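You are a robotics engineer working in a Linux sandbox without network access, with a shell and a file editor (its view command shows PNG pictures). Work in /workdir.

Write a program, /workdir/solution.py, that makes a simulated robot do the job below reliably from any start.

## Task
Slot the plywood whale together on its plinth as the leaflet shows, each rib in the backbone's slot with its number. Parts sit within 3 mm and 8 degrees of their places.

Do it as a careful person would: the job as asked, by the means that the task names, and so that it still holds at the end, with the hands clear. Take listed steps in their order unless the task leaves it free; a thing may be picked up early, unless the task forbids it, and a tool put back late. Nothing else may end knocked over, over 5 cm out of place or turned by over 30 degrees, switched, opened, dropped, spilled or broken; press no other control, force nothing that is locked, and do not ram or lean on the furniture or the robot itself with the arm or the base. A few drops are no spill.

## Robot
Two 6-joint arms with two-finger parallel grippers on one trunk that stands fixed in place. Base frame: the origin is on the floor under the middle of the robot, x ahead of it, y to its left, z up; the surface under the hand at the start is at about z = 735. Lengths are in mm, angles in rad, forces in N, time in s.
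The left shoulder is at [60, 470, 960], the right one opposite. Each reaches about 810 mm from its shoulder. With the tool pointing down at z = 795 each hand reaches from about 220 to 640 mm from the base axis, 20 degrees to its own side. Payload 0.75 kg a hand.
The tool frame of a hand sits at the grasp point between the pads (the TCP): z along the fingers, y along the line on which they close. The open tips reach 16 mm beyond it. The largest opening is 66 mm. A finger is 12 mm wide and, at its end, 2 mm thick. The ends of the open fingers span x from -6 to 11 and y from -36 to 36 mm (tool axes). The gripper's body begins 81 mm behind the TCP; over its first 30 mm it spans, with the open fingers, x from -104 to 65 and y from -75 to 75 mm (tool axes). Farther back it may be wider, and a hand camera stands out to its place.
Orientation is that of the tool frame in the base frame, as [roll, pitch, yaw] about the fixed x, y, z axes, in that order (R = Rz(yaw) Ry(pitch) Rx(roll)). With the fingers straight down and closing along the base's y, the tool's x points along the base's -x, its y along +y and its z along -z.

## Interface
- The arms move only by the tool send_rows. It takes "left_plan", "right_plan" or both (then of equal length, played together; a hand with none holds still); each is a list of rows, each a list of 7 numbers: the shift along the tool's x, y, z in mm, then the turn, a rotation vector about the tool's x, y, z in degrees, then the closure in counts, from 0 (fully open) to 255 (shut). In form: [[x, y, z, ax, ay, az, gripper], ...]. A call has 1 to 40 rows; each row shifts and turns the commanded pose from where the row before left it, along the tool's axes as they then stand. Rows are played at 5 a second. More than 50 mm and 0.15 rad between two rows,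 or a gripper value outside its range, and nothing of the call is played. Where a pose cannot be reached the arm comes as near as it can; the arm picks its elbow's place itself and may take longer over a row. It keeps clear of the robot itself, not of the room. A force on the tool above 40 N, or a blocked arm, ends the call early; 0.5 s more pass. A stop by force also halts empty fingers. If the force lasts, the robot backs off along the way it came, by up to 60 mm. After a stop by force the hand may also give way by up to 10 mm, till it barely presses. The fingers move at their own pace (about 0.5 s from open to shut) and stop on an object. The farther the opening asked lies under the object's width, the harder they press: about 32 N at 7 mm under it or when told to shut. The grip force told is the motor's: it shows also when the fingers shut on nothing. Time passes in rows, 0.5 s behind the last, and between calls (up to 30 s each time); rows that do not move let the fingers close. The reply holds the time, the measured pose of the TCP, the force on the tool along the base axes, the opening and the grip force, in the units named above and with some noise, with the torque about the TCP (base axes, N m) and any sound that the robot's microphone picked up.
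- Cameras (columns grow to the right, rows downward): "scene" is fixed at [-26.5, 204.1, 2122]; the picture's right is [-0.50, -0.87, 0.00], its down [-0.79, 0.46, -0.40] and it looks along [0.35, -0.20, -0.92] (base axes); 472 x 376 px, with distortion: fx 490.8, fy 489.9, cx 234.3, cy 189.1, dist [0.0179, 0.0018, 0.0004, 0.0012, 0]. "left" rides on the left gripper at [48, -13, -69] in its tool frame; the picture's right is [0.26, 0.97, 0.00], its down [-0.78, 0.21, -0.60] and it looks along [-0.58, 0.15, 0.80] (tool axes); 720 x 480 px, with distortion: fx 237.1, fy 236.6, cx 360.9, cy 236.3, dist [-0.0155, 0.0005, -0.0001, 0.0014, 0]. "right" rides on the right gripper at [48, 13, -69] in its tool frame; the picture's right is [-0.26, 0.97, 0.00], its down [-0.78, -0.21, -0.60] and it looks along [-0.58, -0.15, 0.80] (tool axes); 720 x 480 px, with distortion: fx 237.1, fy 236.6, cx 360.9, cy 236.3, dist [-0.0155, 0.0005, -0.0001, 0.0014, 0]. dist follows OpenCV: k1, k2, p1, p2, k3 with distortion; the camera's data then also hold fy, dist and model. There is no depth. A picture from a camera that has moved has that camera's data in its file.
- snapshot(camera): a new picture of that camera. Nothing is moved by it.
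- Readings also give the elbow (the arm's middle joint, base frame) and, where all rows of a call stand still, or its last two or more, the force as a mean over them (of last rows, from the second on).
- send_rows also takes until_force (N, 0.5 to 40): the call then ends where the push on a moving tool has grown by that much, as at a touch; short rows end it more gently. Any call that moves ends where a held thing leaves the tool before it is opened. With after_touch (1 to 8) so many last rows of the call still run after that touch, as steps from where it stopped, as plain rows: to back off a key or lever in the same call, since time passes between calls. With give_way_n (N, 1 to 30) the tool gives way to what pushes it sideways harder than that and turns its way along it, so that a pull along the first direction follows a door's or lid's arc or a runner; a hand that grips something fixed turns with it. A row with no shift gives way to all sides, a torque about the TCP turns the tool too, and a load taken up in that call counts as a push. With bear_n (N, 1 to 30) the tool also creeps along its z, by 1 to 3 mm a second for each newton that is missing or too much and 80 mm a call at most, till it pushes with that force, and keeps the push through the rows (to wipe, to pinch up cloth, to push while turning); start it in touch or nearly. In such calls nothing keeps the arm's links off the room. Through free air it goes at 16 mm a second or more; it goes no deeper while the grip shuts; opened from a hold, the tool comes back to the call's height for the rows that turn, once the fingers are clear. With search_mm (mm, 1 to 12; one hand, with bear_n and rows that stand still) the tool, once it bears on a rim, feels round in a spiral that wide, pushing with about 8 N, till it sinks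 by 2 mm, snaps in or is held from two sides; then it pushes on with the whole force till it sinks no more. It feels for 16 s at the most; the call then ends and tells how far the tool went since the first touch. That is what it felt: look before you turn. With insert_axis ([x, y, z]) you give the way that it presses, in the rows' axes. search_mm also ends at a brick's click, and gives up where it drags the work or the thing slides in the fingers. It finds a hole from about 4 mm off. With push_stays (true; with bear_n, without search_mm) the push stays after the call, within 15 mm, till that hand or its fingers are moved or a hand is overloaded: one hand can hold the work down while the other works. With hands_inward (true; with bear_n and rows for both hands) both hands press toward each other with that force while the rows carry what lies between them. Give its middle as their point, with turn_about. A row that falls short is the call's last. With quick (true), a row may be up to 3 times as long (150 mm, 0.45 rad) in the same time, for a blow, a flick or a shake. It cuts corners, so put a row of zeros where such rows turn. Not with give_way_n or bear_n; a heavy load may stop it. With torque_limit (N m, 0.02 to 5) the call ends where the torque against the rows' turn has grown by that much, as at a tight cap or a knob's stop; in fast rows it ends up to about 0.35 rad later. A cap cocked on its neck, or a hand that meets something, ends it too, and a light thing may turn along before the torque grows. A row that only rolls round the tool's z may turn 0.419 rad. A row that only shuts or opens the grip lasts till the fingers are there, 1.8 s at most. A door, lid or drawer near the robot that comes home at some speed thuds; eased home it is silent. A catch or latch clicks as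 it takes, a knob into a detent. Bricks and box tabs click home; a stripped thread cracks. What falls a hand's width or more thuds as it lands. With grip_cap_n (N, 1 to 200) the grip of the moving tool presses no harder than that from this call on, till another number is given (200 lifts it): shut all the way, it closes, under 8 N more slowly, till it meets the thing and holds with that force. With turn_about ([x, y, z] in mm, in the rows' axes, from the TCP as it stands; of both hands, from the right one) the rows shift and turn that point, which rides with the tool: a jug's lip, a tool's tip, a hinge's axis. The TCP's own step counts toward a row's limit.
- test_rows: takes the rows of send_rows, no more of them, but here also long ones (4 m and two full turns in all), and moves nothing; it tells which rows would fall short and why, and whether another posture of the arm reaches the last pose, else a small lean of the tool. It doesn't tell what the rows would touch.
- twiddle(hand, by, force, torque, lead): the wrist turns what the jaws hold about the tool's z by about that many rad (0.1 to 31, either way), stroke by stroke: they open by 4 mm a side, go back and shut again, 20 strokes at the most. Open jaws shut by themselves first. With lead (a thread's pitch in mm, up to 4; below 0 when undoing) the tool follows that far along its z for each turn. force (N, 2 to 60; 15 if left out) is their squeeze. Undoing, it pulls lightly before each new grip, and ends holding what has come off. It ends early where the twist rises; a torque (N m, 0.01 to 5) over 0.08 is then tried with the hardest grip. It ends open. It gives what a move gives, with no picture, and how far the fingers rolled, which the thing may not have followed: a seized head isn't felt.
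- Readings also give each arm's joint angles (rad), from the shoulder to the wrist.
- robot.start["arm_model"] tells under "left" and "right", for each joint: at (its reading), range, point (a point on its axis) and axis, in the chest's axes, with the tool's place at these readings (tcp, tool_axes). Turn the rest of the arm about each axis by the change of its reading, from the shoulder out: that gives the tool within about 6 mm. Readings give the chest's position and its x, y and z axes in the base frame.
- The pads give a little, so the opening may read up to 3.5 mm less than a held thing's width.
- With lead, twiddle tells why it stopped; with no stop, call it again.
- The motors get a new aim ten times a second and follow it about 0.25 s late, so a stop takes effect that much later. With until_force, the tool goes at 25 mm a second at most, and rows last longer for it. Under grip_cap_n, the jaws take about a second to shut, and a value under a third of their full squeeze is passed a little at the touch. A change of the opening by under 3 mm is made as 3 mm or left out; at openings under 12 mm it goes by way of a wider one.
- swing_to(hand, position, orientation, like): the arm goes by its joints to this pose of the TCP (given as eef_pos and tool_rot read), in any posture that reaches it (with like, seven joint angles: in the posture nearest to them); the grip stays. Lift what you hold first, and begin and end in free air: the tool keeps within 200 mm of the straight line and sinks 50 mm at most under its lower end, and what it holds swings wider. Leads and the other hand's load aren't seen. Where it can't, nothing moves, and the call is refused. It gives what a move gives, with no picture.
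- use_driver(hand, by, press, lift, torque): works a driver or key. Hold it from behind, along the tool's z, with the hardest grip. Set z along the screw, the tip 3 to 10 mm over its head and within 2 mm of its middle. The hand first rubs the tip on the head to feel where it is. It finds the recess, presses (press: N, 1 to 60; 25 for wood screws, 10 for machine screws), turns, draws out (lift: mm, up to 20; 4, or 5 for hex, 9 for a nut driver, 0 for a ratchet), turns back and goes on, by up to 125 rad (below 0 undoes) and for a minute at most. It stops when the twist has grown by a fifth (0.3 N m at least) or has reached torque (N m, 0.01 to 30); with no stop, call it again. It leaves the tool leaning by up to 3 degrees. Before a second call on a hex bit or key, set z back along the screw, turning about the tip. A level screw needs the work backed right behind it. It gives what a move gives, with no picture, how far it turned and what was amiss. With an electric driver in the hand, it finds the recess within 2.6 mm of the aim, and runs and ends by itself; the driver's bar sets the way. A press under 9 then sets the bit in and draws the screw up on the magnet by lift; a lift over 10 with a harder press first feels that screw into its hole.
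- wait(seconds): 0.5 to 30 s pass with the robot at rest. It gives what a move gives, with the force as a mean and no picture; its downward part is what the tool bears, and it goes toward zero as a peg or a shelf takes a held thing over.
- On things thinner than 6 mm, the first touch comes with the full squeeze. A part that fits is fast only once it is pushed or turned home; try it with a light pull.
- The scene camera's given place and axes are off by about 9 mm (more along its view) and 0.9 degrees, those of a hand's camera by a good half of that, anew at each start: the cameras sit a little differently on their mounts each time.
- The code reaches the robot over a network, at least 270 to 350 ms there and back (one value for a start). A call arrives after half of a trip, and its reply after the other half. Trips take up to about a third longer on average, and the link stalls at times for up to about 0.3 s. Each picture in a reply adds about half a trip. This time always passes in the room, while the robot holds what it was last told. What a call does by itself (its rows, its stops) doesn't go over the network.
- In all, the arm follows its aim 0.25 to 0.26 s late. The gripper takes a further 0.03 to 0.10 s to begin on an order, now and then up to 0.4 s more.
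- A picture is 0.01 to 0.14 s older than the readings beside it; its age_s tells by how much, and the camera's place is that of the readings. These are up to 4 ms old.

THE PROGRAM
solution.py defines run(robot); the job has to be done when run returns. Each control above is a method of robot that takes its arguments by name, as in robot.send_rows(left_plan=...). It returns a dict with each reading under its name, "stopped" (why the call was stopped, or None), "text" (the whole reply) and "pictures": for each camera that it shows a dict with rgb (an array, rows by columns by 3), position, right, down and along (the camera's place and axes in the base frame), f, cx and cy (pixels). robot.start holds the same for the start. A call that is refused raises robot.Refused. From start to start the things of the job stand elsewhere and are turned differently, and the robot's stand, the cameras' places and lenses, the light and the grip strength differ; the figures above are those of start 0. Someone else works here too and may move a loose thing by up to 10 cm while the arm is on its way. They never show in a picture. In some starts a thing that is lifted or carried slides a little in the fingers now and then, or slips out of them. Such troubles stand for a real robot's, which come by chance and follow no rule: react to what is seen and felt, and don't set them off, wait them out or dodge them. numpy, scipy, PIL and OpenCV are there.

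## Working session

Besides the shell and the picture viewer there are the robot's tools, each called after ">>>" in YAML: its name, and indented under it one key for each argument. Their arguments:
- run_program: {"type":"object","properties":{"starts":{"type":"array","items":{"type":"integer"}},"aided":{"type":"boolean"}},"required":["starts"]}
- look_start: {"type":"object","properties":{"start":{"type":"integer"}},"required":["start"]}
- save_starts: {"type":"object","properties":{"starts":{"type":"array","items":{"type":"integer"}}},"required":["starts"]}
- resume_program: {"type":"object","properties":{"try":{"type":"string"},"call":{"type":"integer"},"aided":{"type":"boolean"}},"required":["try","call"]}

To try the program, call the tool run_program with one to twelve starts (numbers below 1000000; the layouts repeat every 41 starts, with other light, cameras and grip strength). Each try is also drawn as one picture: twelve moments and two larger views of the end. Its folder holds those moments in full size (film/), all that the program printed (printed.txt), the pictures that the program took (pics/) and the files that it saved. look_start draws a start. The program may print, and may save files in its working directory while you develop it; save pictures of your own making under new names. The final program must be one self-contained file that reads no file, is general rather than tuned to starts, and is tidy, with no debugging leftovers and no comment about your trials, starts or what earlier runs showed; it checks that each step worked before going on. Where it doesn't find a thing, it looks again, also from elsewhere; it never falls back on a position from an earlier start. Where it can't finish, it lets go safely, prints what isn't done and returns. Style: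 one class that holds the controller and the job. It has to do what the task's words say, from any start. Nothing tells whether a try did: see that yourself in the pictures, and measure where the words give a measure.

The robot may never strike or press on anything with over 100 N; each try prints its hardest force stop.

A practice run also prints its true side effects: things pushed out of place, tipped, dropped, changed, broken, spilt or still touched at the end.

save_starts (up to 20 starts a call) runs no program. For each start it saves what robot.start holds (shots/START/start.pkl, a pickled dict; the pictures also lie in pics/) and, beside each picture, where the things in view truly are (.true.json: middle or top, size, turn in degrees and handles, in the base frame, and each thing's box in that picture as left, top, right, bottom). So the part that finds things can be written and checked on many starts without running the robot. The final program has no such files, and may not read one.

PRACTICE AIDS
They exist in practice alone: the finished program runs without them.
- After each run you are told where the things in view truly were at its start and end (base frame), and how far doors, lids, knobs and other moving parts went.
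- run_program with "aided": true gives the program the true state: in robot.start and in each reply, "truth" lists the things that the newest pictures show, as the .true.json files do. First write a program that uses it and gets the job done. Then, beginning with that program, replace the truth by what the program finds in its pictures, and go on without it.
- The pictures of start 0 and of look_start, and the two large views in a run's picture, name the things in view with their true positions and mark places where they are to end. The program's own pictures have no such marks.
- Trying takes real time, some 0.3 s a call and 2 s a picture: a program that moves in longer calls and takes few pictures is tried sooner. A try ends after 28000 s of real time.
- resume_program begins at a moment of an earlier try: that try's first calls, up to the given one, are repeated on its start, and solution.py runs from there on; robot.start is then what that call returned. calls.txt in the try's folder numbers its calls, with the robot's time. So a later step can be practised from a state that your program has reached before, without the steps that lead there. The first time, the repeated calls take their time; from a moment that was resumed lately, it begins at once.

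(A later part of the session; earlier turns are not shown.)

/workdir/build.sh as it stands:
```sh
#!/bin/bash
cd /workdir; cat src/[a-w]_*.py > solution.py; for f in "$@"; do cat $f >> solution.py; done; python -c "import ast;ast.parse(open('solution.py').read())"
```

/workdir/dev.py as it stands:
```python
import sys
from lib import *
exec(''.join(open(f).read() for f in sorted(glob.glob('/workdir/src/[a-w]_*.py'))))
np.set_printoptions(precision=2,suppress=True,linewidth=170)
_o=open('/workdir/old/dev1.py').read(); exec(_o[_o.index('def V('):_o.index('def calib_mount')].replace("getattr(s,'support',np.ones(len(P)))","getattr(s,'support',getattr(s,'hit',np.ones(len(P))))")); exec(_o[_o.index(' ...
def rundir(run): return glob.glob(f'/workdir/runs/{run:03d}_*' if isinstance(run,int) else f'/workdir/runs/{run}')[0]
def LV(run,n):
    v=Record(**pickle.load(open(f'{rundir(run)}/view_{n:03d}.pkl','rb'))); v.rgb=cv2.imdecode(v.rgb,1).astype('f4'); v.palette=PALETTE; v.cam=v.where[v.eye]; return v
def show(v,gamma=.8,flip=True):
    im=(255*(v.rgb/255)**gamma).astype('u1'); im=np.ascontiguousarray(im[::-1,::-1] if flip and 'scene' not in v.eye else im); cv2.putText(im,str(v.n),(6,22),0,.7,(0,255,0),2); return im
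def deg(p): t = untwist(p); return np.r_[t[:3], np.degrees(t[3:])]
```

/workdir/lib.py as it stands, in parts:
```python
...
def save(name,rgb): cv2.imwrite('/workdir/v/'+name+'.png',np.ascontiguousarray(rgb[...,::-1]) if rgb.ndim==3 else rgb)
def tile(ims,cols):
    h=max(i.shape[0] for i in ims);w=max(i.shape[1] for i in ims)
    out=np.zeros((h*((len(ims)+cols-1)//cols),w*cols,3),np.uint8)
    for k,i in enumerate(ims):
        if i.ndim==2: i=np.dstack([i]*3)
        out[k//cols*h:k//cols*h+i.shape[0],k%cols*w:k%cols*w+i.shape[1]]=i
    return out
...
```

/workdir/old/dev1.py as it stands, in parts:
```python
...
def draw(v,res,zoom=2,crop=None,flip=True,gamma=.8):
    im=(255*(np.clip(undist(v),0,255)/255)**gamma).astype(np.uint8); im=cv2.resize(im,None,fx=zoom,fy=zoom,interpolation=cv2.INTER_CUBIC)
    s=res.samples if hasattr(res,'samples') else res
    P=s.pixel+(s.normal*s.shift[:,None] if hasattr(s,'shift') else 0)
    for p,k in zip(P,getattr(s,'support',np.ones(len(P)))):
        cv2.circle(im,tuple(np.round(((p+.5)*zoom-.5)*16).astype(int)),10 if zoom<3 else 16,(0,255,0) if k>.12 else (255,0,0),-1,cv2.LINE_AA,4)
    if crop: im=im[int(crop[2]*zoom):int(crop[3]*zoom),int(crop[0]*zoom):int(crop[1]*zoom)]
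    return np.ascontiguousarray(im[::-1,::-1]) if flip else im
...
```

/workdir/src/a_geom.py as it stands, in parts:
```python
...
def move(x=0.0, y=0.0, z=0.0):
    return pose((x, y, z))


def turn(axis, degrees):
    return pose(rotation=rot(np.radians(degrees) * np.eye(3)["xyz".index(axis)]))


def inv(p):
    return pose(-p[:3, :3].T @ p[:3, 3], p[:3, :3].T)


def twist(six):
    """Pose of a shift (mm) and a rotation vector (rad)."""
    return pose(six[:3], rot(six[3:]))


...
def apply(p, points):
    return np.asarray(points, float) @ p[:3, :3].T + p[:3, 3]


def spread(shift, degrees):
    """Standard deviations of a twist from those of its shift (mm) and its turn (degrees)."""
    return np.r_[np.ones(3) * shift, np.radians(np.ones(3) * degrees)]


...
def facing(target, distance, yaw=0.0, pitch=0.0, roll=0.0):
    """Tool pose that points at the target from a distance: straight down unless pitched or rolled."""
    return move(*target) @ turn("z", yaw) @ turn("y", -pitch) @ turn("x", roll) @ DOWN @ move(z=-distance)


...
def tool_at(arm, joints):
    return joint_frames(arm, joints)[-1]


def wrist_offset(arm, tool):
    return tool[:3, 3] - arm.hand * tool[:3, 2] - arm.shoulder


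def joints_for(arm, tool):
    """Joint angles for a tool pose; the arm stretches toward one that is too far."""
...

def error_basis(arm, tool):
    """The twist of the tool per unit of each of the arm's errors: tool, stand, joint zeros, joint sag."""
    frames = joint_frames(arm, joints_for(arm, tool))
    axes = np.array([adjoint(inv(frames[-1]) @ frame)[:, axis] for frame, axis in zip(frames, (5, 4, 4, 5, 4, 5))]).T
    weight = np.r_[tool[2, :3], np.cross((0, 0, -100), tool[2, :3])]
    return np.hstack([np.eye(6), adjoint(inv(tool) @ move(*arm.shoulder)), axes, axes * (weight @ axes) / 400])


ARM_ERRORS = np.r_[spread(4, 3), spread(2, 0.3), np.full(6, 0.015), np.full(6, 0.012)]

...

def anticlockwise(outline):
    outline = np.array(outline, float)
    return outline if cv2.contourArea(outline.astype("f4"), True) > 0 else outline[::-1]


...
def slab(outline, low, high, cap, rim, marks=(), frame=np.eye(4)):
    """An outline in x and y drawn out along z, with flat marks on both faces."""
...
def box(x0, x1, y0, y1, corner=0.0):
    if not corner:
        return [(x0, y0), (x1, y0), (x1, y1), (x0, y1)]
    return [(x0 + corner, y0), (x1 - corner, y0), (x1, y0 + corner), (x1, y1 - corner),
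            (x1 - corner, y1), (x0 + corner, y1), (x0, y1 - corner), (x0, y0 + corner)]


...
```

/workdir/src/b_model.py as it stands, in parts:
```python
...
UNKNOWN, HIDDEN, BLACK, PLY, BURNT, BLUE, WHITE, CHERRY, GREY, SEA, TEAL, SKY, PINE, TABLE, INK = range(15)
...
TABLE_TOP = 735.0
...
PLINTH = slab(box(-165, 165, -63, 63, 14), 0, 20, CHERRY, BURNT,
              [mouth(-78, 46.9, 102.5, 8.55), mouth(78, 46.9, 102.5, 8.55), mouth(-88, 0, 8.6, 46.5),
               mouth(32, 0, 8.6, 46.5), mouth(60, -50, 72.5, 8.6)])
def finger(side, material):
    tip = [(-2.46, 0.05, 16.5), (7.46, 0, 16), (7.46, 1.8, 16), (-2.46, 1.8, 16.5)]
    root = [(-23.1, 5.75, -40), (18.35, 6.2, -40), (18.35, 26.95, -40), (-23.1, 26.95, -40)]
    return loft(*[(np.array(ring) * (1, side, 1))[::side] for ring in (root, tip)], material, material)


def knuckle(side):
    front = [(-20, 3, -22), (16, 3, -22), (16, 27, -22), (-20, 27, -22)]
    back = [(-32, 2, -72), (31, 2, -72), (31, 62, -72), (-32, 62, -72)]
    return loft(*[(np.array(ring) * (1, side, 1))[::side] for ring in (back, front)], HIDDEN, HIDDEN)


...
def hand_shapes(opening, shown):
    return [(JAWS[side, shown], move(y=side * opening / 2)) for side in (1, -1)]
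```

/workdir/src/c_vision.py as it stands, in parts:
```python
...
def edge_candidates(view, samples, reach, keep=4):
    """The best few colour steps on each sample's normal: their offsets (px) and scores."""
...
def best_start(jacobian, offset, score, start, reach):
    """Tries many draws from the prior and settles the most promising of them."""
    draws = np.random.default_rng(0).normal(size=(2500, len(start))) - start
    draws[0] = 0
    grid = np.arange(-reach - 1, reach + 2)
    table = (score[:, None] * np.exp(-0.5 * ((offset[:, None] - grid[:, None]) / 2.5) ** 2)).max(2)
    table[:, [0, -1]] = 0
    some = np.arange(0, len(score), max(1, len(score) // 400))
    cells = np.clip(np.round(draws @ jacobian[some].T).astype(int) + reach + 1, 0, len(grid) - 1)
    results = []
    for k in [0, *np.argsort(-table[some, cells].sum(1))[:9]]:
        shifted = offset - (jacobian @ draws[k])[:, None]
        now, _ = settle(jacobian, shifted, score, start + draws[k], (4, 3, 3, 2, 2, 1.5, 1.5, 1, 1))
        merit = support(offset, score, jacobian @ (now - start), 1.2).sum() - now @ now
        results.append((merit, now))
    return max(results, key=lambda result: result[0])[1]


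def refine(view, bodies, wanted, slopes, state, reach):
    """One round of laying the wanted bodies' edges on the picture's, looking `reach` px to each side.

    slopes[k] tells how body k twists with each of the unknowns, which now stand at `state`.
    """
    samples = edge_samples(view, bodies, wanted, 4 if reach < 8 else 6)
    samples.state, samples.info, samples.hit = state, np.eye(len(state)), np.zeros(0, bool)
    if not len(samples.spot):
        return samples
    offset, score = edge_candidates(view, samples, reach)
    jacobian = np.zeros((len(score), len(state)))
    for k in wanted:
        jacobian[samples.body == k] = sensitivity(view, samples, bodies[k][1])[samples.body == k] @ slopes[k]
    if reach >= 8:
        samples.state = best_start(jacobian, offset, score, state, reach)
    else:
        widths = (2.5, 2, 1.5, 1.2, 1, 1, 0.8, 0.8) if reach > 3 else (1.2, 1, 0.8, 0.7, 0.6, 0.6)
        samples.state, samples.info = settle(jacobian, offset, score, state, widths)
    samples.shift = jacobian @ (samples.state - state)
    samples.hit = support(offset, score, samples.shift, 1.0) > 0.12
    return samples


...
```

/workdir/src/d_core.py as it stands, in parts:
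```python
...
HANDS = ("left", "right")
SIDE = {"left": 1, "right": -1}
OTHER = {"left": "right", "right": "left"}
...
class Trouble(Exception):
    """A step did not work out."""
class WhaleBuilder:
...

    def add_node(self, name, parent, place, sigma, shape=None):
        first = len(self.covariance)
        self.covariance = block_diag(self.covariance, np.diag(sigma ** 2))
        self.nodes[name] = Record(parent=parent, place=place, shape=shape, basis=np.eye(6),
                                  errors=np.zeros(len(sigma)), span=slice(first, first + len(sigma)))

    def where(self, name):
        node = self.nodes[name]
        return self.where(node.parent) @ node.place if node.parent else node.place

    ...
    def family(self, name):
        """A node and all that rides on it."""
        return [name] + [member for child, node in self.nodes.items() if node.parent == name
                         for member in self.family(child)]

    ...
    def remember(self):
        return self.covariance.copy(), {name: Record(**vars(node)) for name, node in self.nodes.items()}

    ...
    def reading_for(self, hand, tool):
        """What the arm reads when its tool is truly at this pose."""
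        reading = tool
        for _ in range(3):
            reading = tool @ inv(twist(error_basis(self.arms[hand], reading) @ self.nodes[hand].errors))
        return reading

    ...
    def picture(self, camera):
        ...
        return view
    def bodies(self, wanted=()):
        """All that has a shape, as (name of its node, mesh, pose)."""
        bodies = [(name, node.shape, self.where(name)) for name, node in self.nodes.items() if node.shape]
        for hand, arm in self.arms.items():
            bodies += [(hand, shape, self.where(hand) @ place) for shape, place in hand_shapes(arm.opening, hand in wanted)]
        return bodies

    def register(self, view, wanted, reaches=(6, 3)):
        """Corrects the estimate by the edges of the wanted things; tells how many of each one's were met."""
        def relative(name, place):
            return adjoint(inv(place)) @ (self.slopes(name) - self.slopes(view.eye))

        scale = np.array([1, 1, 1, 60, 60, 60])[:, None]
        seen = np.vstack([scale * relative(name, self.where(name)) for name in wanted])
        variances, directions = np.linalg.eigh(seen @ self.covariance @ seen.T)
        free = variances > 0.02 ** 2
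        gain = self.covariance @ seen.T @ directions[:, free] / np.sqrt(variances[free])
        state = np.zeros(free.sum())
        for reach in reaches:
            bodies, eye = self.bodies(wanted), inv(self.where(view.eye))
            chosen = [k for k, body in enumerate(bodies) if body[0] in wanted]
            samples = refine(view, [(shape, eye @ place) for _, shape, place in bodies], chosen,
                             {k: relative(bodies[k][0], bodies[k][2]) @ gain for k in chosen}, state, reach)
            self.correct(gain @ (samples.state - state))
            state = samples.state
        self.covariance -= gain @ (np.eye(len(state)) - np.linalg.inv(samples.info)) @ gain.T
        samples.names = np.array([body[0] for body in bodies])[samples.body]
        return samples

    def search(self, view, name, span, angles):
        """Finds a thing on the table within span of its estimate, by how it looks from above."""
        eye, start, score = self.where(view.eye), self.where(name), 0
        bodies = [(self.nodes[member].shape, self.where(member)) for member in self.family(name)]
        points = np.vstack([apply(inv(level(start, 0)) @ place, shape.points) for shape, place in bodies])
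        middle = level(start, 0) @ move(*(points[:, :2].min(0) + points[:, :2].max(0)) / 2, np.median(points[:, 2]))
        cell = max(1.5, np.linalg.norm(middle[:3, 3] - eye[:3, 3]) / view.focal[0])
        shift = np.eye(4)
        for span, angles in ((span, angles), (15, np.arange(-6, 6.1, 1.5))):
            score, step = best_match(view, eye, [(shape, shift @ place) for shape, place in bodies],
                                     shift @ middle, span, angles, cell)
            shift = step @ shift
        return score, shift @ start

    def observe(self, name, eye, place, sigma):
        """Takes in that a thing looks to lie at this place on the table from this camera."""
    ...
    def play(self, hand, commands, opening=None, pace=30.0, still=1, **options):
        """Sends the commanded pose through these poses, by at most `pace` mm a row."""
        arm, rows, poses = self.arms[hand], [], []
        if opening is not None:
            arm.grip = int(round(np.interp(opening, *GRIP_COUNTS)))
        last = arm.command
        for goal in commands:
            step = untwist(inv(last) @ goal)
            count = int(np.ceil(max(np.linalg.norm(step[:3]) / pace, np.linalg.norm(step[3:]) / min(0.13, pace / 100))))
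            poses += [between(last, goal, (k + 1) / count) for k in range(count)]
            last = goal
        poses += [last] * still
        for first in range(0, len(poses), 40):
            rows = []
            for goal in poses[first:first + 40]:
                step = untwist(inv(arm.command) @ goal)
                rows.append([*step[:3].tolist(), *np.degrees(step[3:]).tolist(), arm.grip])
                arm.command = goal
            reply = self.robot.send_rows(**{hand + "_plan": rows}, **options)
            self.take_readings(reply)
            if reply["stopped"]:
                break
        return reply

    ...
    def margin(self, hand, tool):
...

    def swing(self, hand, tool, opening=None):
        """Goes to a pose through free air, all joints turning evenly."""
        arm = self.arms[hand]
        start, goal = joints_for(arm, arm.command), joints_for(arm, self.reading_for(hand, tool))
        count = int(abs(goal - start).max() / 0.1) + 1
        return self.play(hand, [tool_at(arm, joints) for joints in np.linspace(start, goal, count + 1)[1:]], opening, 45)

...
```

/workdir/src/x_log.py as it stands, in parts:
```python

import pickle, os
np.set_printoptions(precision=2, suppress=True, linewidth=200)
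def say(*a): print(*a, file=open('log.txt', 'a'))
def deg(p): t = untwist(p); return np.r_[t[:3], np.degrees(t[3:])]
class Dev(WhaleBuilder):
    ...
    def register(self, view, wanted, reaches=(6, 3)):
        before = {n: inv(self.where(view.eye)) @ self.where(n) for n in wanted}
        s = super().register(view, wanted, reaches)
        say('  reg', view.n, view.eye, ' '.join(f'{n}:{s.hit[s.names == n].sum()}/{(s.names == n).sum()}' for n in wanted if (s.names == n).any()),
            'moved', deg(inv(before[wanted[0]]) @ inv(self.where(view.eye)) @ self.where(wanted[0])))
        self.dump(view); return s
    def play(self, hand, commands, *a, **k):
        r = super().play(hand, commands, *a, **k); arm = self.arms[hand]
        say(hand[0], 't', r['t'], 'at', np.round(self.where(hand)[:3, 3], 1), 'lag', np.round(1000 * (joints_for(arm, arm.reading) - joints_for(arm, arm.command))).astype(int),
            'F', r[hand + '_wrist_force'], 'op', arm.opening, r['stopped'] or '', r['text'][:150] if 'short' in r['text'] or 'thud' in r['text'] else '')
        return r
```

```bash
cd /workdir; grep -v '^creep' runs/008_start2/log.txt | awk '!/^[lr] t/ || /[a-z]{5}/' | cut -c1-230; grep '^creep' runs/008_start2/log.txt | head -12; grep -B3 -A2 -i 'force\|block' runs/008_start2/log.txt | cut -c1-150 | head -40
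```

```text
  reg 0 left camera left:153/153 moved [-5.23  4.92  3.15  0.16  0.13  0.05]
  reg 1 left camera left:109/109 moved [ 0.02  0.03 -0.09  0.13  0.01  0.09]
left [ 50.99 -17.3  -72.06 -31.51 -23.83  72.37]
  reg 2 right camera right:141/141 moved [ 3.4  -4.   -1.27 -0.12 -0.19  0.21]
  reg 3 right camera right:118/118 moved [-0.02  0.03 -0.06 -0.03 -0.03 -0.01]
right [ 44.14  16.44 -68.21 -25.39 -33.2  100.63]
search 0.8006044626235962 [453.8  -42.85 735.    -0.    -0.   -91.5 ] {'name': 'slotted plinth', 'centre': [452.0, -46.0, 745.0], 'size': [330.0, 126.0, 20.0], 'yaw': -92.0, 'tilt': 0, 'foot_top_z': [735.0, 755.0]}
[454.33 -38.68 735.     0.     0.   -91.45]
search 0.6903316378593445 [441.22 -46.81 735.     0.     0.   -88.95]
  reg 5 left camera plinth:403/472 moved [ 0.83  1.87 -2.19 -2.21 -1.6  -2.15]
SKIP [455.34   1.31 755.  ] 0 0 0 -16.648461153661856
SKIP [455.34   1.31 755.  ] -90 0 0 -30.727116910963332
  reg 6 left camera plinth:83/405 moved [-2.97 12.28 -3.34  1.1   0.55  0.7 ]
  reg 7 left camera plinth:293/562 moved [ 0.09  4.08 -5.37 -1.33  1.92  1.39]
  reg 8 left camera plinth:185/307 moved [ 4.47 -9.72  2.43 -2.6   0.52 -2.38]
SKIP [455.34   1.31 755.  ] -150 0 0 -16.568632241783007
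SKIP [455.34   1.31 755.  ] -45 0 25 -39.92062116014813
SKIP [244.8 418.2 775. ] -15.21796191221412 38 0 -183.91024588807957
SKIP [297. 404. 775.] -15.21796191221412 38 0 -143.46778051051103
SKIP [349.2 389.8 775. ] -15.21796191221412 38 0 -92.63777400702517
SKIP [401.4 375.6 775. ] -15.21796191221412 38 0 -39.73519463094311
SKIP [453.6 361.4 775. ] -15.21796191221412 38 0 -20.763276320354223
SKIP [505.8 347.2 775. ] -15.21796191221412 38 0 -28.155477568870868
SKIP [558. 333. 775.] -15.21796191221412 38 0 -21.029637502550084
SKIP [323.1 396.9 775. ] 164.78203808778588 15 0 -12.546569951714165
SKIP [427.5 368.5 775. ] 164.78203808778588 15 0 -13.04955598334176
SKIP [531.9 340.1 775. ] 164.78203808778588 15 0 -13.693783691414913
  reg 18 left camera  moved [-0. -0.  0. -0.  0.  0.]
SKIP [590.39 197.7  785.  ] -40 45 0 -6.7487150285150035
  reg 19 left camera plinth:17/200 moved [-2.27 -1.4  -2.67  0.13  0.42 -0.37]
  reg 20 left camera plinth:151/198 moved [ 2.79 -1.31  4.84  0.18 -0.86  0.65]
SKIP [589.55  87.7  785.  ] -40 45 0 -10.769500131502449
SKIP [589.55  87.7  785.  ] -90 10 0 -27.277356938020603
search 0.6275427341461182 [447.86 -57.21 735.    -0.     0.   -89.32]
  reg 21 right camera plinth:429/460 moved [-1.47  4.7  11.97  1.37  2.84 -1.9 ]
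  reg 22 right camera plinth:460/460 moved [ 2.36 -0.42 -0.67  0.03 -0.04  0.13]
  reg 23 right camera plinth:427/427 moved [ 4.42 -3.68  0.21 -0.43 -0.26 -0.18]
  reg 24 right camera plinth:423/434 moved [ 0.79  1.04  0.44 -0.03  0.08  0.14]
  reg 25 right camera plinth:524/570 moved [ 0.55 -0.05 -0.23  0.01  0.1   0.06]
  reg 26 right camera plinth:335/335 moved [ 0.67  0.09 -0.41  0.01 -0.08 -0.01]
  reg 27 right camera plinth:430/430 moved [ 0.19  0.17 -0.15  0.13 -0.03 -0.01]
  reg 28 right camera plinth:412/417 moved [ 0.87 -1.07 -0.7   0.03 -0.28  0.19]
SKIP [ 332.  -440.4  775. ] 12.615444406498414 38 0 -121.85992661950377
SKIP [ 374. -431.  775.] 12.615444406498414 38 0 -82.3489646816154
SKIP [ 416.  -421.6  775. ] 12.615444406498414 38 0 -41.28416365839007
SKIP [ 458.  -412.2  775. ] 12.615444406498414 38 0 -12.923097948126475
SKIP [ 500.  -402.8  775. ] 12.615444406498414 38 0 -17.86690630405795
SKIP [ 542.  -393.4  775. ] 12.615444406498414 38 0 -21.487756200582588
SKIP [ 584. -384.  775.] 12.615444406498414 38 0 -18.595401604126163
SKIP [ 395.  -426.3  775. ] 192.61544440649843 15 0 -6.158472712833424
SKIP [ 479.  -407.5  775. ] 192.61544440649843 15 0 -7.00859096619037
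SKIP [ 563.  -388.7  775. ] 192.61544440649843 15 0 -7.294332529603137
  reg 38 right camera plinth:127/127 moved [-1.05  0.62  0.93  0.1   0.2  -0.1 ]
SKIP [574.19 -73.58 790.  ] 40 45 0 -15.276405451880692
SKIP [574.19 -73.58 790.  ] 90 10 0 -26.281699586648642
  reg 39 right camera  moved [ 0.  0.  0. -0. -0.  0.]
  reg 40 right camera plinth:271/291 moved [ 0.53 -0.12  1.05  0.04  0.28  0.17]
  reg 41 right camera plinth:199/290 moved [ 0.36  0.79 -1.15  0.06 -0.15 -0.07]
  reg 42 right camera plinth:278/318 moved [-0.48  0.19  0.32 -0.01  0.01  0.06]
  reg 43 right camera plinth:339/406 moved [ 0.35 -0.17 -0.11  0.04 -0.01 -0.11]
  reg 44 right camera plinth:335/393 moved [-0.01  0.56  0.73  0.09  0.03 -0.03]
r t 344.5 at [ 272.8 -235.1  756.3] lag [   43    -7   -55 -1241    60  1512] F [-2.9, -2.4, -0.1] op 66.0 stopped in row 27 (right hand): the force on the tool passed its limit at 50 N (the readings are from after the stop); the 
  reg 45 right camera plinth:263/332 moved [-0.03 -0.3  -0.03  0.03  0.01  0.04]
r t 348.0 at [ 276.9 -227.7  757.7] lag [ -276  -288   745   909  -613 -2099] F [1.4, 1.5, 5.6] op 65.7 stopped in row 5 (right hand): the force on the tool passed its limit at 43 N (the readings are from after the stop); the comm
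  reg 46 right camera plinth:204/257 moved [ 0.14 -0.29 -0.12 -0.01 -0.06  0.05]
r t 351.7 at [ 273.  -234.3  759. ] lag [ 147   63  126 -297  270 1085] F [1.8, 2.6, 5.3] op 65.3 stopped in row 6 (right hand): the force on the tool passed its limit at 44 N (the readings are from after the stop); the commanded 
  reg 47 right camera plinth:143/194 moved [ 0.03 -0.26  0.09 -0.03  0.01  0.02]
SKIP (380, 50, 1060) 120 60 0 -11.247132404809008
r t 386.6 at [ 382.5 -123.6  967.5] lag [-644  520 -469 1364  110 -953] F [8.6, 8.5, -1.1] op 66.0 stopped in row 15 (left hand): the force on the tool passed its limit at 44 N (the readings are from after the stop) (hand on the o
r t 389.8 at [ 358.8 -137.4  968.1] lag [ 443  929 -795 -845  843 1589] F [-4.8, -8.9, -5.4] op 66.0 stopped in row 4 (left hand): the force on the tool passed its limit at 101 N (the readings are from after the stop) (hand on the
left_eef_pos: [383.4, 23.6, 938.9]
left_tool_rot: [3.023, -0.077, -3.063]
left_wrist_force: [0.4, -1.1, -4.8]
left_ft_torque: [0.01, -0.03, 0
[  23.93 -147.96  -50.62   -5.89   10.05    9.9 ] t: 398.6
left_eef_pos: [420.2, 49.9, 945.7]
left_tool_rot: [3.025, -0.011, -2.955]
left_wrist_force: [-3.1, 4.4, 0.1]
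left_ft_torque: [0.09, 0.16, -0.04]
left_opening: 9.9
left_gripper_force: 0.1
left_joint angles: [0.88, 1.152, 0.0, 0.021, -0.052, 2.077, 1.04]
left_elbow: [250.0, 240.0, 1027.9]
right_eef_pos: [550.7, -373.4, 1065.4]
right_tool_rot: [-1.815, -0.714, -3.065]
right_wrist_force: [-0.4, 0.4, 1.6]
right_ft_torque: [0.08, 0.03, 0.17]
right_opening: 66.0
right_gripper_force: 0.0
right_joint angles: [0.524, 1.031, 0.0, 0.408, -1.438, 2.19, -0.759]
right_elbow: [310.2, -326.0, 1062.9]
chest position: [0.1, -0.1, 960.1]
chest axes: [[1.0, 0.0, 0.0], [0.0, 1.0, 0.0], [0.0, 0.0, 1.0]]
hardest press of base, trunk or arm so far: 79 N
stops so far: 5, the hardest at 101 N
[  23.98 -147.96  -50.33   -6.     10.04    9.91]
[-12.74   4.45  -6.72   0.01  -0.06   0.    -0.08  -1.48  -0.55   0.01  -0.01  -0.    -0.    -0.     0.01   0.01  -0.01   0.    -0.    -0.    -0.03   0.01  -0.01   0.  ]
[ 0.54 -0.06 -0.21 -0.    0.    0.01  0.81  2.06 -0.13  0.    0.    0.    0.01 -0.   -0.   -0.   -0.03  0.   -0.   -0.   -0.    0.   -0.01  0.  ]
creep [ 46.56 -10.87 -68.92 -31.06 -23.95  72.5 ]
creep [ 48.63 -10.77 -69.62 -31.11 -23.94  72.4 ]
creep [ 46.09 -11.62 -67.9  -31.16 -23.91  72.48]
creep [ 45.99 -13.8  -69.75 -31.2  -23.93  72.48]
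creep [ 46.48 -14.52 -68.68 -31.13 -24.03  72.51]
creep [ 49.1  -10.83 -69.51 -31.1  -23.96  72.35]
creep [ 46.1  -11.33 -69.04 -31.13 -23.97  72.45]
creep [ 46.58 -14.51 -68.71 -31.16 -24.03  72.46]
creep [ 49.39 -10.76 -69.66 -31.08 -24.02  72.43]
creep [ 45.94 -11.29 -69.02 -31.11 -23.94  72.49]
creep [ 46.6  -14.35 -68.83 -31.26 -23.97  72.46]
creep [ 48.85 -10.74 -69.71 -31.14 -23.95  72.44]
r t 337.8 at [ 327.  -130.8  796.1] lag [ 4 18 -9 11 -2 -5] F [4.1, 3.7, -5.5] op 66.0  
creep [ 48.24  12.53 -69.44 -25.77 -33.36 100.83]
  reg 44 right camera plinth:335/393 moved [-0.01  0.56  0.73  0.09  0.03 -0.03]
r t 344.5 at [ 272.8 -235.1  756.3] lag [   43    -7   -55 -1241    60  1512] F [-2.9, -2.4, -0.1] op 66.0 stopped in row 27 (right hand): the force o
r t 345.6 at [ 272.7 -235.4  756.4] lag [   42    -7   -55 -1238    62  1509] F [-2.2, -2.2, 0.7] op 66.0  
creep [ 47.79  12.5  -69.27 -25.74 -33.29 100.85]
  reg 45 right camera plinth:263/332 moved [-0.03 -0.3  -0.03  0.03  0.01  0.04]
r t 348.0 at [ 276.9 -227.7  757.7] lag [ -276  -288   745   909  -613 -2099] F [1.4, 1.5, 5.6] op 65.7 stopped in row 5 (right hand): the force on th
r t 349.1 at [ 276.8 -227.8  757.7] lag [ -275  -289   747   908  -615 -2102] F [1.5, 2.4, 4.8] op 65.7  
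creep [ 47.85  12.67 -69.48 -25.7  -33.34 100.83]
  reg 46 right camera plinth:204/257 moved [ 0.14 -0.29 -0.12 -0.01 -0.06  0.05]
r t 351.7 at [ 273.  -234.3  759. ] lag [ 147   63  126 -297  270 1085] F [1.8, 2.6, 5.3] op 65.3 stopped in row 6 (right hand): the force on the tool
r t 353.7 at [ 273.2 -234.2  758.9] lag [ 147   61  129 -296  264 1094] F [1.9, 1.1, 2.0] op 65.7  
creep [ 47.8   12.63 -69.34 -25.75 -33.32 100.9 ]
--
creep [ 47.95  12.31 -69.51 -25.7  -33.34 100.86]
SKIP (380, 50, 1060) 120 60 0 -11.247132404809008
l t 382.8 at [375.9  11.  989.1] lag [  2 -26  73 -21 -37 -14] F [-1.6, 2.5, 0.5] op 9.9  
r t 386.6 at [ 382.5 -123.6  967.5] lag [-644  520 -469 1364  110 -953] F [8.6, 8.5, -1.1] op 66.0 stopped in row 15 (left hand): the force on the too
r t 387.6 at [ 380.2 -122.5  968.4] lag [-650  514 -463 1364  108 -961] F [6.5, 5.0, -4.3] op 66.0  
creep [ 47.82  12.71 -69.31 -25.67 -33.33 100.84]
r t 389.8 at [ 358.8 -137.4  968.1] lag [ 443  929 -795 -845  843 1589] F [-4.8, -8.9, -5.4] op 66.0 stopped in row 4 (left hand): the force on the to
r t 390.8 at [ 358.8 -137.1  967.9] lag [ 442  929 -796 -845  842 1591] F [-5.5, -6.9, -4.4] op 66.0  
creep [ 47.75  12.58 -69.58 -25.79 -33.3  100.91]
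r t 395.9 at [ 556.4 -368.2 1065.5] lag [ -280  1257 -1675  1431   880   995] F [-4.8, -2.4, 0.9] op 66.0  t: 395.9
left_eef_pos: [383.4, 23.6, 938.9]
left_tool_rot: [3.023, -0.077, -3.063]
left_wrist_force: [0.4, -1.1, -4.8]
left_ft_torque: [0.01, -0.03, 0
[  23.93 -147.96  -50.62   -5.89   10.05    9.9 ] t: 398.6
left_eef_pos: [420.2, 49.9, 945.7]
left_tool_rot: [3.025, -0.011, -2.955]
left_wrist_force: [-3.1, 4.4, 0.1]
left_ft_torque: [0.09, 0.16, -0.04]
left_opening: 9.9
left_gripper_force: 0.1
left_joint angles: [0.88, 1.152, 0.0, 0.021, -0.052, 2.077, 1.04]
left_elbow: [250.0, 240.0, 1027.9]
right_eef_pos: [550.7, -373.4, 1065.4]
right_tool_rot: [-1.815, -0.714, -3.065]
```

View /workdir/runs/008_start2/film.png

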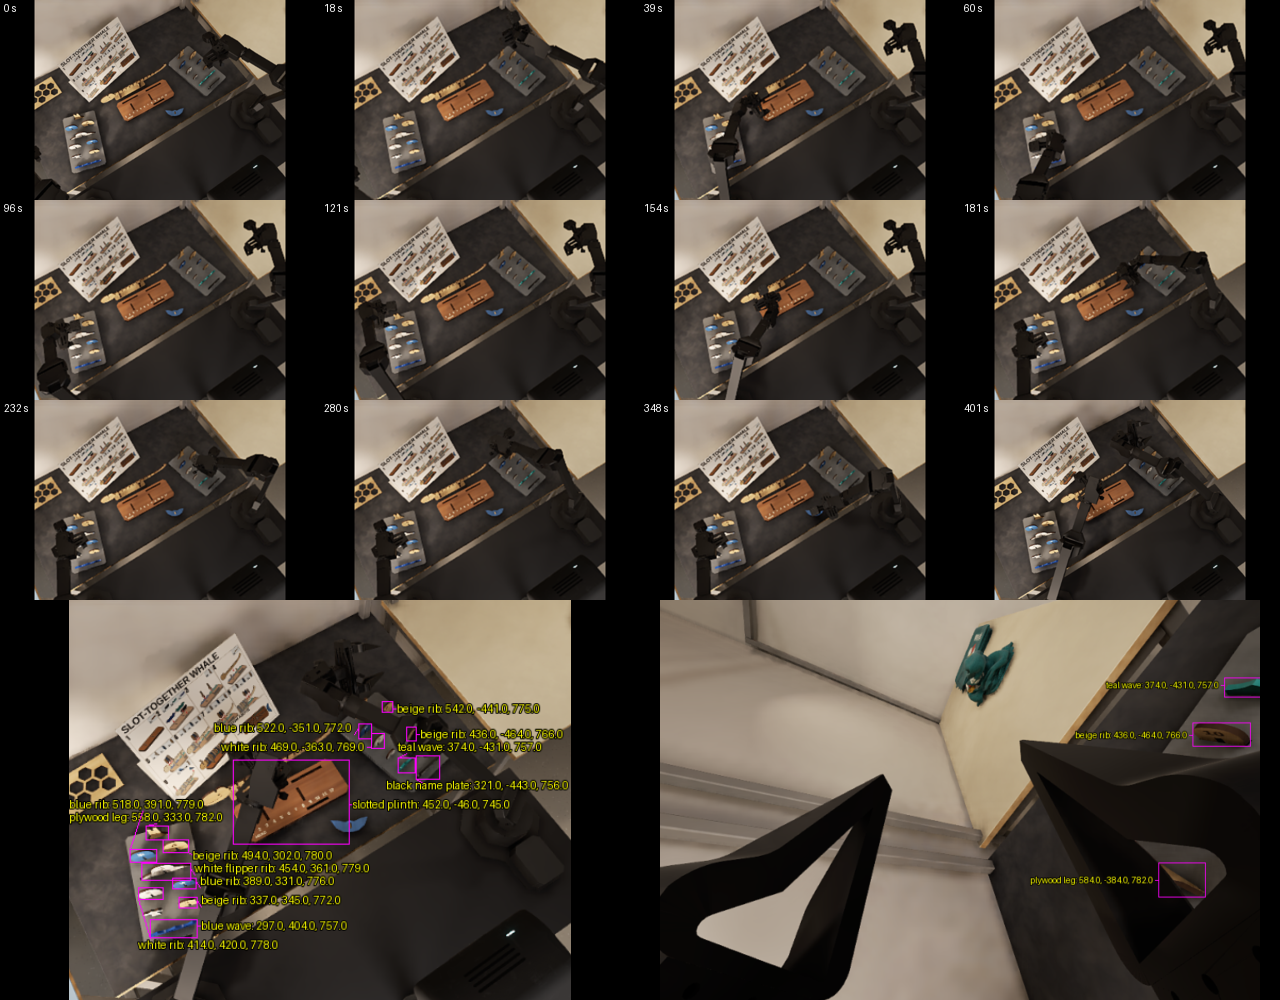

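```bash
cd /workdir; grep -m1 'stopped in row 27' runs/008_start2/log.txt | cut -c100-700;  grep -m1 'at 101 N (the' runs/008_start2/log.txt | cut -c100-700; cat > t.py <<'E'
from dev import *
ims=[]
for n in (5,6,22,43):
    v=LV(8,n); h=v.eye.split()[0]
    B=[(PLINTH,inv(v.cam)@v.where['plinth'])]+[(s,inv(v.cam)@v.where[h]@p) for s,p in hand_shapes(v.opening[h],False)]
    s=refine(v,B,[0],{0:np.eye(6)*1e-6},np.zeros(6),3); ims.append(draw(v,s,1))
save('a',tile(ims,2))
E
python t.py
```

```text
op 66.0 stopped in row 27 (right hand): the force on the tool passed its limit at 50 N (the readings are from after the stop); the commanded pose is now the measured one 
0 stopped in row 4 (left hand): the force on the tool passed its limit at 101 N (the readings are from after the stop) (hand on the other arm); the commanded pose is now the measured one 
```

View /workdir/v/a.png

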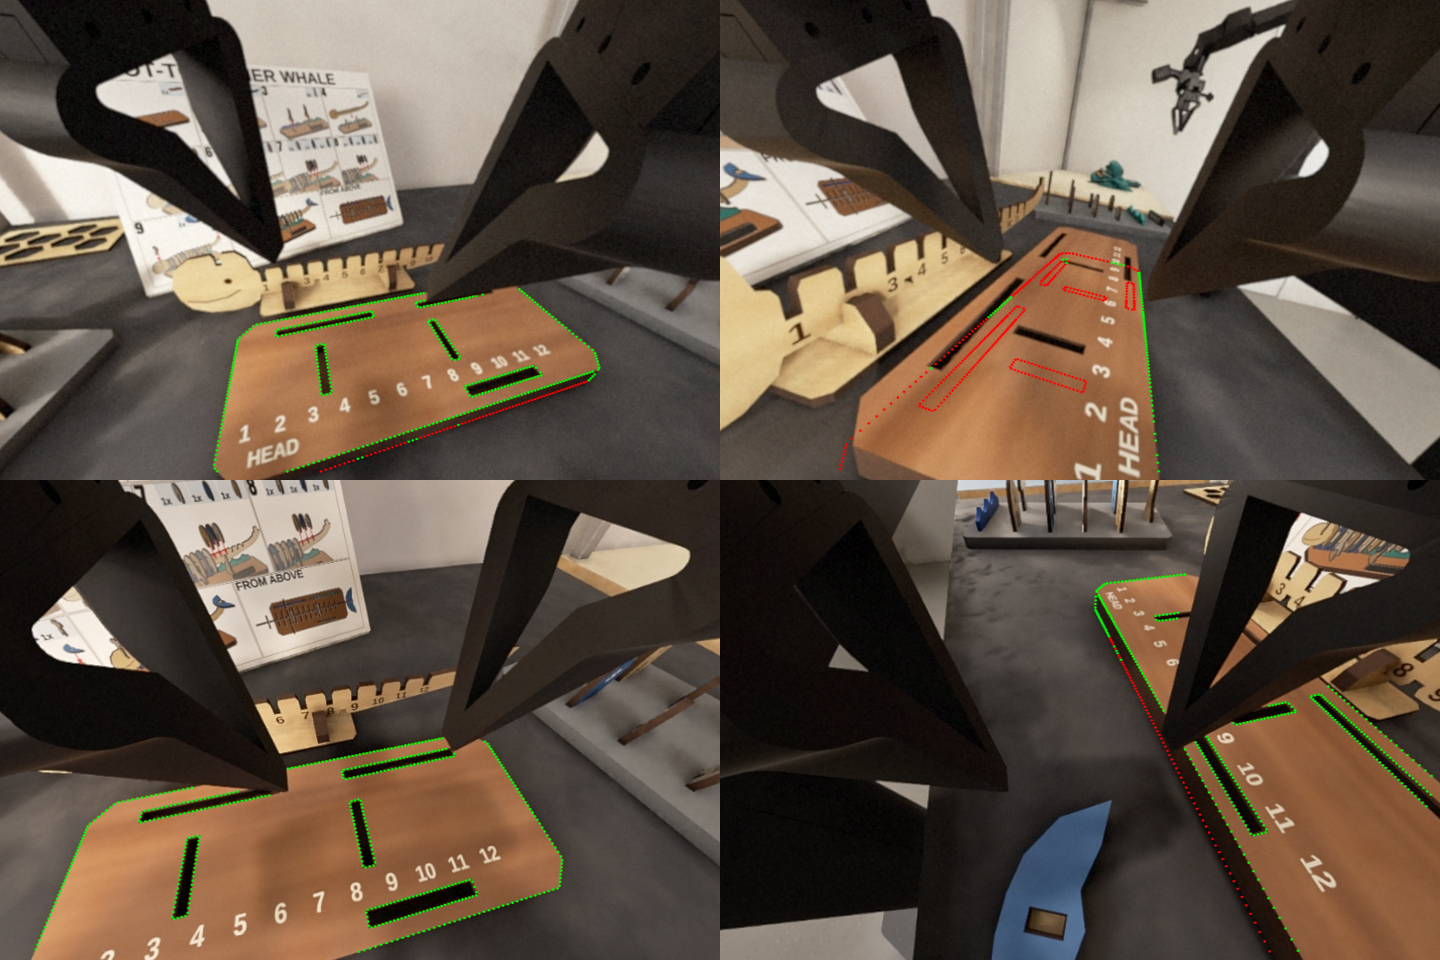

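```bash
cd /workdir; python - <<'E'
import re
s=open('src/a_geom.py').read()
s=s.replace('''def anticlockwise(''','''def edge_points(shape, spacing):
    a, b = shape.points[shape.edges.T]
    return np.vstack([np.linspace(p, q, int(np.linalg.norm(q - p) / spacing) + 1, endpoint=False) for p, q in zip(a, b)])


def gap(shape, points):
    """Least distance of points from a convex mesh (or a little less); negative if one is inside."""
    offsets = np.einsum("ij,ij->i", shape.normals, shape.points[shape.first])
    return (shape.normals @ points.T - offsets[:, None]).max(0).min(initial=np.inf)


def anticlockwise(''')
s=s.replace('''def error_basis(''','''def raised(arm, tool, height):
    """A tool pose lifted, and drawn in toward the shoulder if it were out of reach otherwise."""
    tool = move(z=height) @ tool
    x, y, z = wrist_offset(arm, tool)
    keep = min(1, np.sqrt((arm.upper + arm.fore - 4) ** 2 - z * z) / np.hypot(x, y))
    return move(x * (keep - 1), y * (keep - 1)) @ tool


def error_basis(''')
s=s.replace("np.full(6, 0.015), np.full(6, 0.012)","np.array([10, 15, 15, 25, 25, 25]) / 1000, np.full(6, 0.015)")
open('src/a_geom.py','w').write(s)

s=open('src/c_vision.py').read()
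s=s.replace('''def refine(view, bodies, wanted, slopes, state, reach):
    """One round of laying the wanted bodies' edges on the picture's, looking `reach` px to each side.
''','''def refine(view, bodies, wanted, slopes, state, reach):
    """One round of laying the wanted bodies' edges on the picture's, looking at most `reach` px aside.
''')
s=s.replace('''    samples.state, samples.info, samples.hit = state, np.eye(len(state)), np.zeros(0, bool)
    if not len(samples.spot):
        return samples
    offset, score = edge_candidates(view, samples, reach)
    jacobian = np.zeros((len(score), len(state)))
''','''    samples.state, samples.info, samples.hit, samples.reach = state, np.eye(len(state)), np.zeros(0, bool), 3
    if not len(samples.spot):
        return samples
    jacobian = np.zeros((len(samples.spot), len(state)))
''')
s=s.replace('''    if reach >= 8:
        samples.state = best_start(''','''    reach = samples.reach = int(min(reach, 5 + 3.5 * np.percentile(np.linalg.norm(jacobian, axis=1), 90)))
    offset, score = edge_candidates(view, samples, reach, 4 + reach // 12)
    if reach >= 8:
        samples.state = best_start(''')
s=s.replace("size=(2500, len(start))","size=(200 * reach, len(start))").replace("/ 2.5) ** 2)).max(2)","/ (1.5 + reach / 16)) ** 2)).max(2)")
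s=s.replace("len(score) // 400","len(score) // 300").replace("(4, 3, 3, 2, 2, 1.5, 1.5, 1, 1))","np.geomspace(3 + reach / 10, 1, 10))")
open('src/c_vision.py','w').write(s)

s=open('src/d_core.py').read()
s=s.replace("def add_node(self, name, parent, place, sigma, shape=None):","def add_node(self, name, parent, place, sigma):").replace("place=place, shape=shape, basis","place=place, basis")
s=s.replace("[(name, node.shape, self.where(name)) for name, node in self.nodes.items() if node.shape]","[(name, SHAPES[name], self.where(name)) for name in self.nodes if name in SHAPES]")
s=s.replace("self.nodes[member].shape","SHAPES[member]")
s=s.replace("def register(self, view, wanted, reaches=(6, 3)):","def register(self, view, wanted):")
s=s.replace('''        state = np.zeros(free.sum())
        for reach in reaches:
''','''        state, reach = np.zeros(free.sum()), 60
        while True:
''')
s=s.replace('''            state = samples.state
''','''            if samples.reach <= 3:
                break
            state, reach = samples.state, 12 if samples.reach > 20 else 6 if samples.reach > 7 else 3
''')
s=s.replace('''            if reply["stopped"]:
                break
''','''            if reply["stopped"] or "is now the measured" in reply["text"]:
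                arm.command = arm.reading
                break
''')
s=s[:s.index('    def swing(')]+'''    def obstacles(self, hand, ignore=()):
        """What a hand may run into: points on all edges, and the big convex things."""
        names = [name for name in self.nodes if name in SHAPES and name not in [*ignore, *self.family(hand)]]
        points = [apply(self.where(name), OUTLINES[name]) for name in names]
        other = OTHER[hand]
        points += [apply(self.where(other) @ place, edge_points(shape, 12))
                   for shape, place in hand_solids(self.arms[other].opening)]
        return np.vstack(points), [(SHAPES[name], self.where(name)) for name in names if name in CONVEX]

    def load(self, hand):
        """The hand's solids, and boxes round what it holds."""
        return hand_solids(self.arms[hand].opening) + [(bounding_box(SHAPES[name]), self.nodes[name].place)
                                                       for name in self.family(hand) if name in SHAPES]

    @staticmethod
    def clearance(solids, tool, obstacles):
        """How far solids that ride on the tool stay from the table and the obstacles."""
        points, convex = obstacles
        points = apply(inv(tool), points[np.linalg.norm(points - tool[:3, 3], axis=1) < 420])
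        corners = np.vstack([apply(tool @ place, shape.points) for shape, place in solids])
        return min(corners[:, 2].min() - TABLE_TOP,
                   *[gap(shape, apply(inv(place), points)) for shape, place in solids],
                   *[gap(shape, apply(inv(place), corners)) for shape, place in convex])

    def travel(self, hand, tool, opening=None):
        """Goes to a pose in free air: up, over with all joints turning evenly, and down."""
        arm, solids, obstacles = self.arms[hand], self.load(hand), self.obstacles(hand)
        ends = arm.command, self.reading_for(hand, tool)
        routes = []
        for height in (0, 30, 60, 100, 150, 220):
            start, goal = [joints_for(arm, raised(arm, end, np.clip(top + height - end[2, 3], 0, 2 * height)))
                           for end in ends for top in [min(ends[0][2, 3], ends[1][2, 3])]]
            path = [tool_at(arm, joints) for joints in np.linspace(start, goal, int(abs(goal - start).max() / 0.1) + 6)]
            room = min(self.clearance(solids, step @ twist(error_basis(arm, step) @ self.nodes[hand].errors), obstacles)
                       for step in path)
            routes.append((room, path))
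            if room > 30:
                break
        room, path = max(routes, key=lambda route: route[0])
        if room < 15:
            raise Trouble(f"the {hand} hand finds no free way")
        return self.play(hand, path + [ends[1]], opening, 40)

    def calibrate_fingers(self, hand):
        """Finds how the camera sits by the fingers' outline against the room."""
        self.travel(hand, facing((450, SIDE[hand] * 400, 1130), 0, pitch=50))
        for opening in (66, 19):
            self.play(hand, [], opening, still=4)
            self.register(self.picture(hand), [hand])
'''
s=s.replace("    def add_node(self, name, parent, place, sigma):","    def add_node(self, name, parent, place, sigma):")
s=s.replace('''        names = [name for name in self.nodes if name in SHAPES and name not in [*ignore''','''        names = [name for name in self.nodes if name in SHAPES and name not in [*ignore''')
open('src/d_core.py','w').write(s)

s=open('src/b_model.py').read()
s+='''

def block(x0, x1, y0, y1, z0, z1, material=HIDDEN):
    return slab(box(x0, x1, y0, y1), z0, z1, material, material)


def bounding_box(shape):
    return block(*np.c_[shape.points.min(0), shape.points.max(0)].ravel())


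JAW_SOLIDS = {side: (finger(side, HIDDEN), knuckle(side)) for side in (1, -1)}
BODY_SOLIDS = [block(-104, 65, -75, 75, -150, -81), block(30, 66, -28, 28, -85, -55), block(-45, 45, -45, 45, -240, -150)]


def hand_solids(opening):
    return ([(shape, move(y=side * opening / 2)) for side in (1, -1) for shape in JAW_SOLIDS[side]]
            + [(shape, np.eye(4)) for shape in BODY_SOLIDS])


SHAPES = {"plinth": PLINTH}
CONVEX = ("plinth", "left rack", "right rack", "leaflet")
OUTLINES = {name: edge_points(shape, 6 if name in CONVEX else 3) for name, shape in SHAPES.items()}
'''
open('src/b_model.py','w').write(s)

s=open('src/x_log.py').read()
s=s.replace("def register(self, view, wanted, reaches=(6, 3)):","def register(self, view, wanted):\n        view.before = getattr(view, 'before', None) or (self.remember(), {h: Record(**vars(a)) for h, a in self.arms.items()}, list(wanted))").replace("super().register(view, wanted, reaches)","super().register(view, wanted)")
s=s.replace("r['text'][:150] if 'short' in r['text'] or 'thud' in r['text'] else '')","[l[:200] for l in r['text'].split('\\n') if not re.match('(t:|left_|right_|chest|stops so|hardest|stopped|truth)', l)] or '')").replace("import pickle, os","import pickle, os, re")
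open('src/x_log.py','w').write(s)
E
cat > ex_a.py <<'E'

def run(robot):
    b = Dev(robot); T = robot.start['truth']
    b.add_node('plinth', None, move(460, 20, TABLE_TOP) @ turn('z', -90), spread((100, 100, .01), (.001, .001, 15)))
    def obstacle(name, shape, place):
        SHAPES[name] = shape; OUTLINES[name] = edge_points(shape, 8); b.add_node(name, None, place, spread(.01, .001))
    ends = {}
    for h in HANDS:
        s = SIDE[h]
        r = [np.array(t['centre']) for t in T if 'wave' in t['name'] and t['centre'][1] * s > 0][0]
        l = [np.array(t['centre']) for t in T if 'leg' in t['name'] and t['centre'][1] * s > 0][0]
        yaw = np.degrees(np.arctan2(*(l - r)[1::-1])); ends[h] = r, l, yaw
        obstacle(h + ' rack', block(-120, 140, -70, 70, 0, 80), move(*(l * .5 + r * .5)[:2], 735) @ turn('z', yaw))
    for h in HANDS:
        b.calibrate_fingers(h); say(h, deg(b.nodes[h + ' camera'].place))
        b.travel(h, facing((300, SIDE[h] * 620, 1000), 0), 66)
    v = b.picture('scene'); sc, pl = b.search(v, 'plinth', 220, np.arange(-25, 26, 5)); say('search', sc, deg(pl), T[0])
    b.observe('plinth', v.eye, pl, spread(4, 2)); say(deg(b.where('plinth')))
    obstacle('leaflet', slab(box(-220, 220, 0, 300), -5, 0, HIDDEN, HIDDEN, (), turn('x', 70)), b.where('plinth') @ move(y=190))
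    def view(h, target, d, yaw=0, pitch=0, roll=0, wanted=None, first=False):
        for dp in (0, -10, 10, -20, 20, 30):
            tool = facing(target, d, yaw, pitch + dp, roll)
            if b.margin(h, tool) > 0: break
        else: say('SKIP', target, yaw, pitch, roll, b.margin(h, tool)); return
        try: b.travel(h, tool)
        except Trouble as e: say(e); return
        v = b.picture(h, (yaw, pitch + dp, roll))
        if first:
            sc, pl = b.search(v, 'plinth', 60, np.arange(-12, 13, 4)); say('search', sc, deg(pl)); b.observe('plinth', v.eye, pl, spread(4, 2))
        if wanted: b.register(v, wanted)
    for h in HANDS:
        s = SIDE[h]; c = apply(b.where('plinth'), (-s * 60, 0, 20)); W = ['plinth']
        view(h, c, 170, -s * 30, 20, 0, W, True)
        for a in ((0, 5, 0), (-s * 60, 10, 0), (-s * 90, 10, 0), (-s * 90, 40, 0), (0, 35, 0), (s * 60, -20, 0), (s * 90, -30, 0), (-s * 150, 0, -s * 20), (-s * 45, 0, -s * 25)):
            view(h, c, 120, *a, W)
        r, l, yaw = ends[h]
        for k in (0, 1, 2, 3, 4, 5):
            p = r + (l - r) * k / 5; p[2] = 775
            view(h, p, 110, yaw, 20)
        for k in (0.5, 2.5, 4.5):
            p = r + (l - r) * k / 5; p[2] = 775
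            for a in ((yaw + 150, 15), (yaw + 90, 30), (yaw - 90, 30)): view(h, p, 120, *a)
        P = b.where('plinth')
        if s > 0:
            for u in (-230, -120): 
                for a in ((0, 50), (-40, 45), (-90, 30)): view(h, apply(P, (u, 120, 50)), 110, *a, 0, W)
        else:
            for u in (30, 200):
                for a in ((0, 50), (40, 45), (90, 30)): view(h, apply(P, (u, 120, 55)), 100, *a, 0, W)
            for a in ((0, 0), (90, 0), (90, 45), (45, 45), (150, 30), (20, 25)): view(h, apply(P, (110, -155, 25)), 80, *a, 0, W)
        b.travel(h, facing((330, s * 400, 980), 0))
    b.travel('left', facing((330, 60, 950), 0, 0, 0, 0), 10)
    b.travel('right', facing((330, 60, 1080), 230, 90, 60))
    for y in (0, -45, -90, -135):
        b.travel('left', facing((330, 60, 950), 0, y, 0, 0)); b.play('left', [], 10 if y != -90 else 66, still=3); b.picture('right')
    for h in HANDS: say(b.nodes[h].errors[:6], b.nodes[h].errors[6:9], np.round(b.nodes[h].errors[9:] * 1000))
E
./build.sh src/x_log.py ex_a.py
cat > fake.py <<'E'
"""Offline smoke test: a robot that follows its rows exactly and returns the start pictures."""
import pickle,sys,os,numpy as np
from scipy.spatial.transform import Rotation as R
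os.makedirs('/tmp/fk',exist_ok=True); os.chdir('/tmp/fk'); os.system('rm -f /tmp/fk/*')
st=pickle.load(open(f'/workdir/shots/{sys.argv[1]}/start.pkl','rb'))
import json; st['truth']=json.load(open(f'/workdir/shots/{sys.argv[1]}/pics/000_scene.true.json'))['things']
class Robot:
    Refused=Exception; start=st
    def __init__(s): s.r=dict(st); s.r.update(stopped=None,text='')
    def send_rows(s,left_plan=None,right_plan=None,**k):
        for h,pl in(('left',left_plan),('right',right_plan)):
            for row in pl or []:
                assert np.linalg.norm(row[:3])<=50 and np.linalg.norm(row[3:6])<=8.59 and len(pl)<=40
                Q=R.from_euler('xyz',s.r[h+'_tool_rot']); s.r[h+'_eef_pos']=s.r[h+'_eef_pos']+Q.apply(row[:3]); s.r[h+'_tool_rot']=(Q*R.from_rotvec(row[3:6],degrees=True)).as_euler('xyz')
        return dict(s.r)
    def snapshot(s,camera): return dict(pictures={camera:st['pictures'][camera]})
g={}; exec(compile(open('/workdir/solution.py').read(),'/workdir/solution.py','exec'),g); g['run'](Robot())
E
time python fake.py 2; grep -c . /tmp/fk/log.txt; grep 'SKIP\|free' /tmp/fk/log.txt
```

```text
135
SKIP [455.84  21.3  755.  ] -150 0 -20 -151.21411799719328
SKIP [ 425.36 -102.68  755.  ] 150 0 20 -79.02951992049498
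SKIP [ 270.16 -138.42  760.  ] 45 45 0 -38.22688556890415
real	0m6.322s
user	0m9.685s
sys	0m0.128s
```

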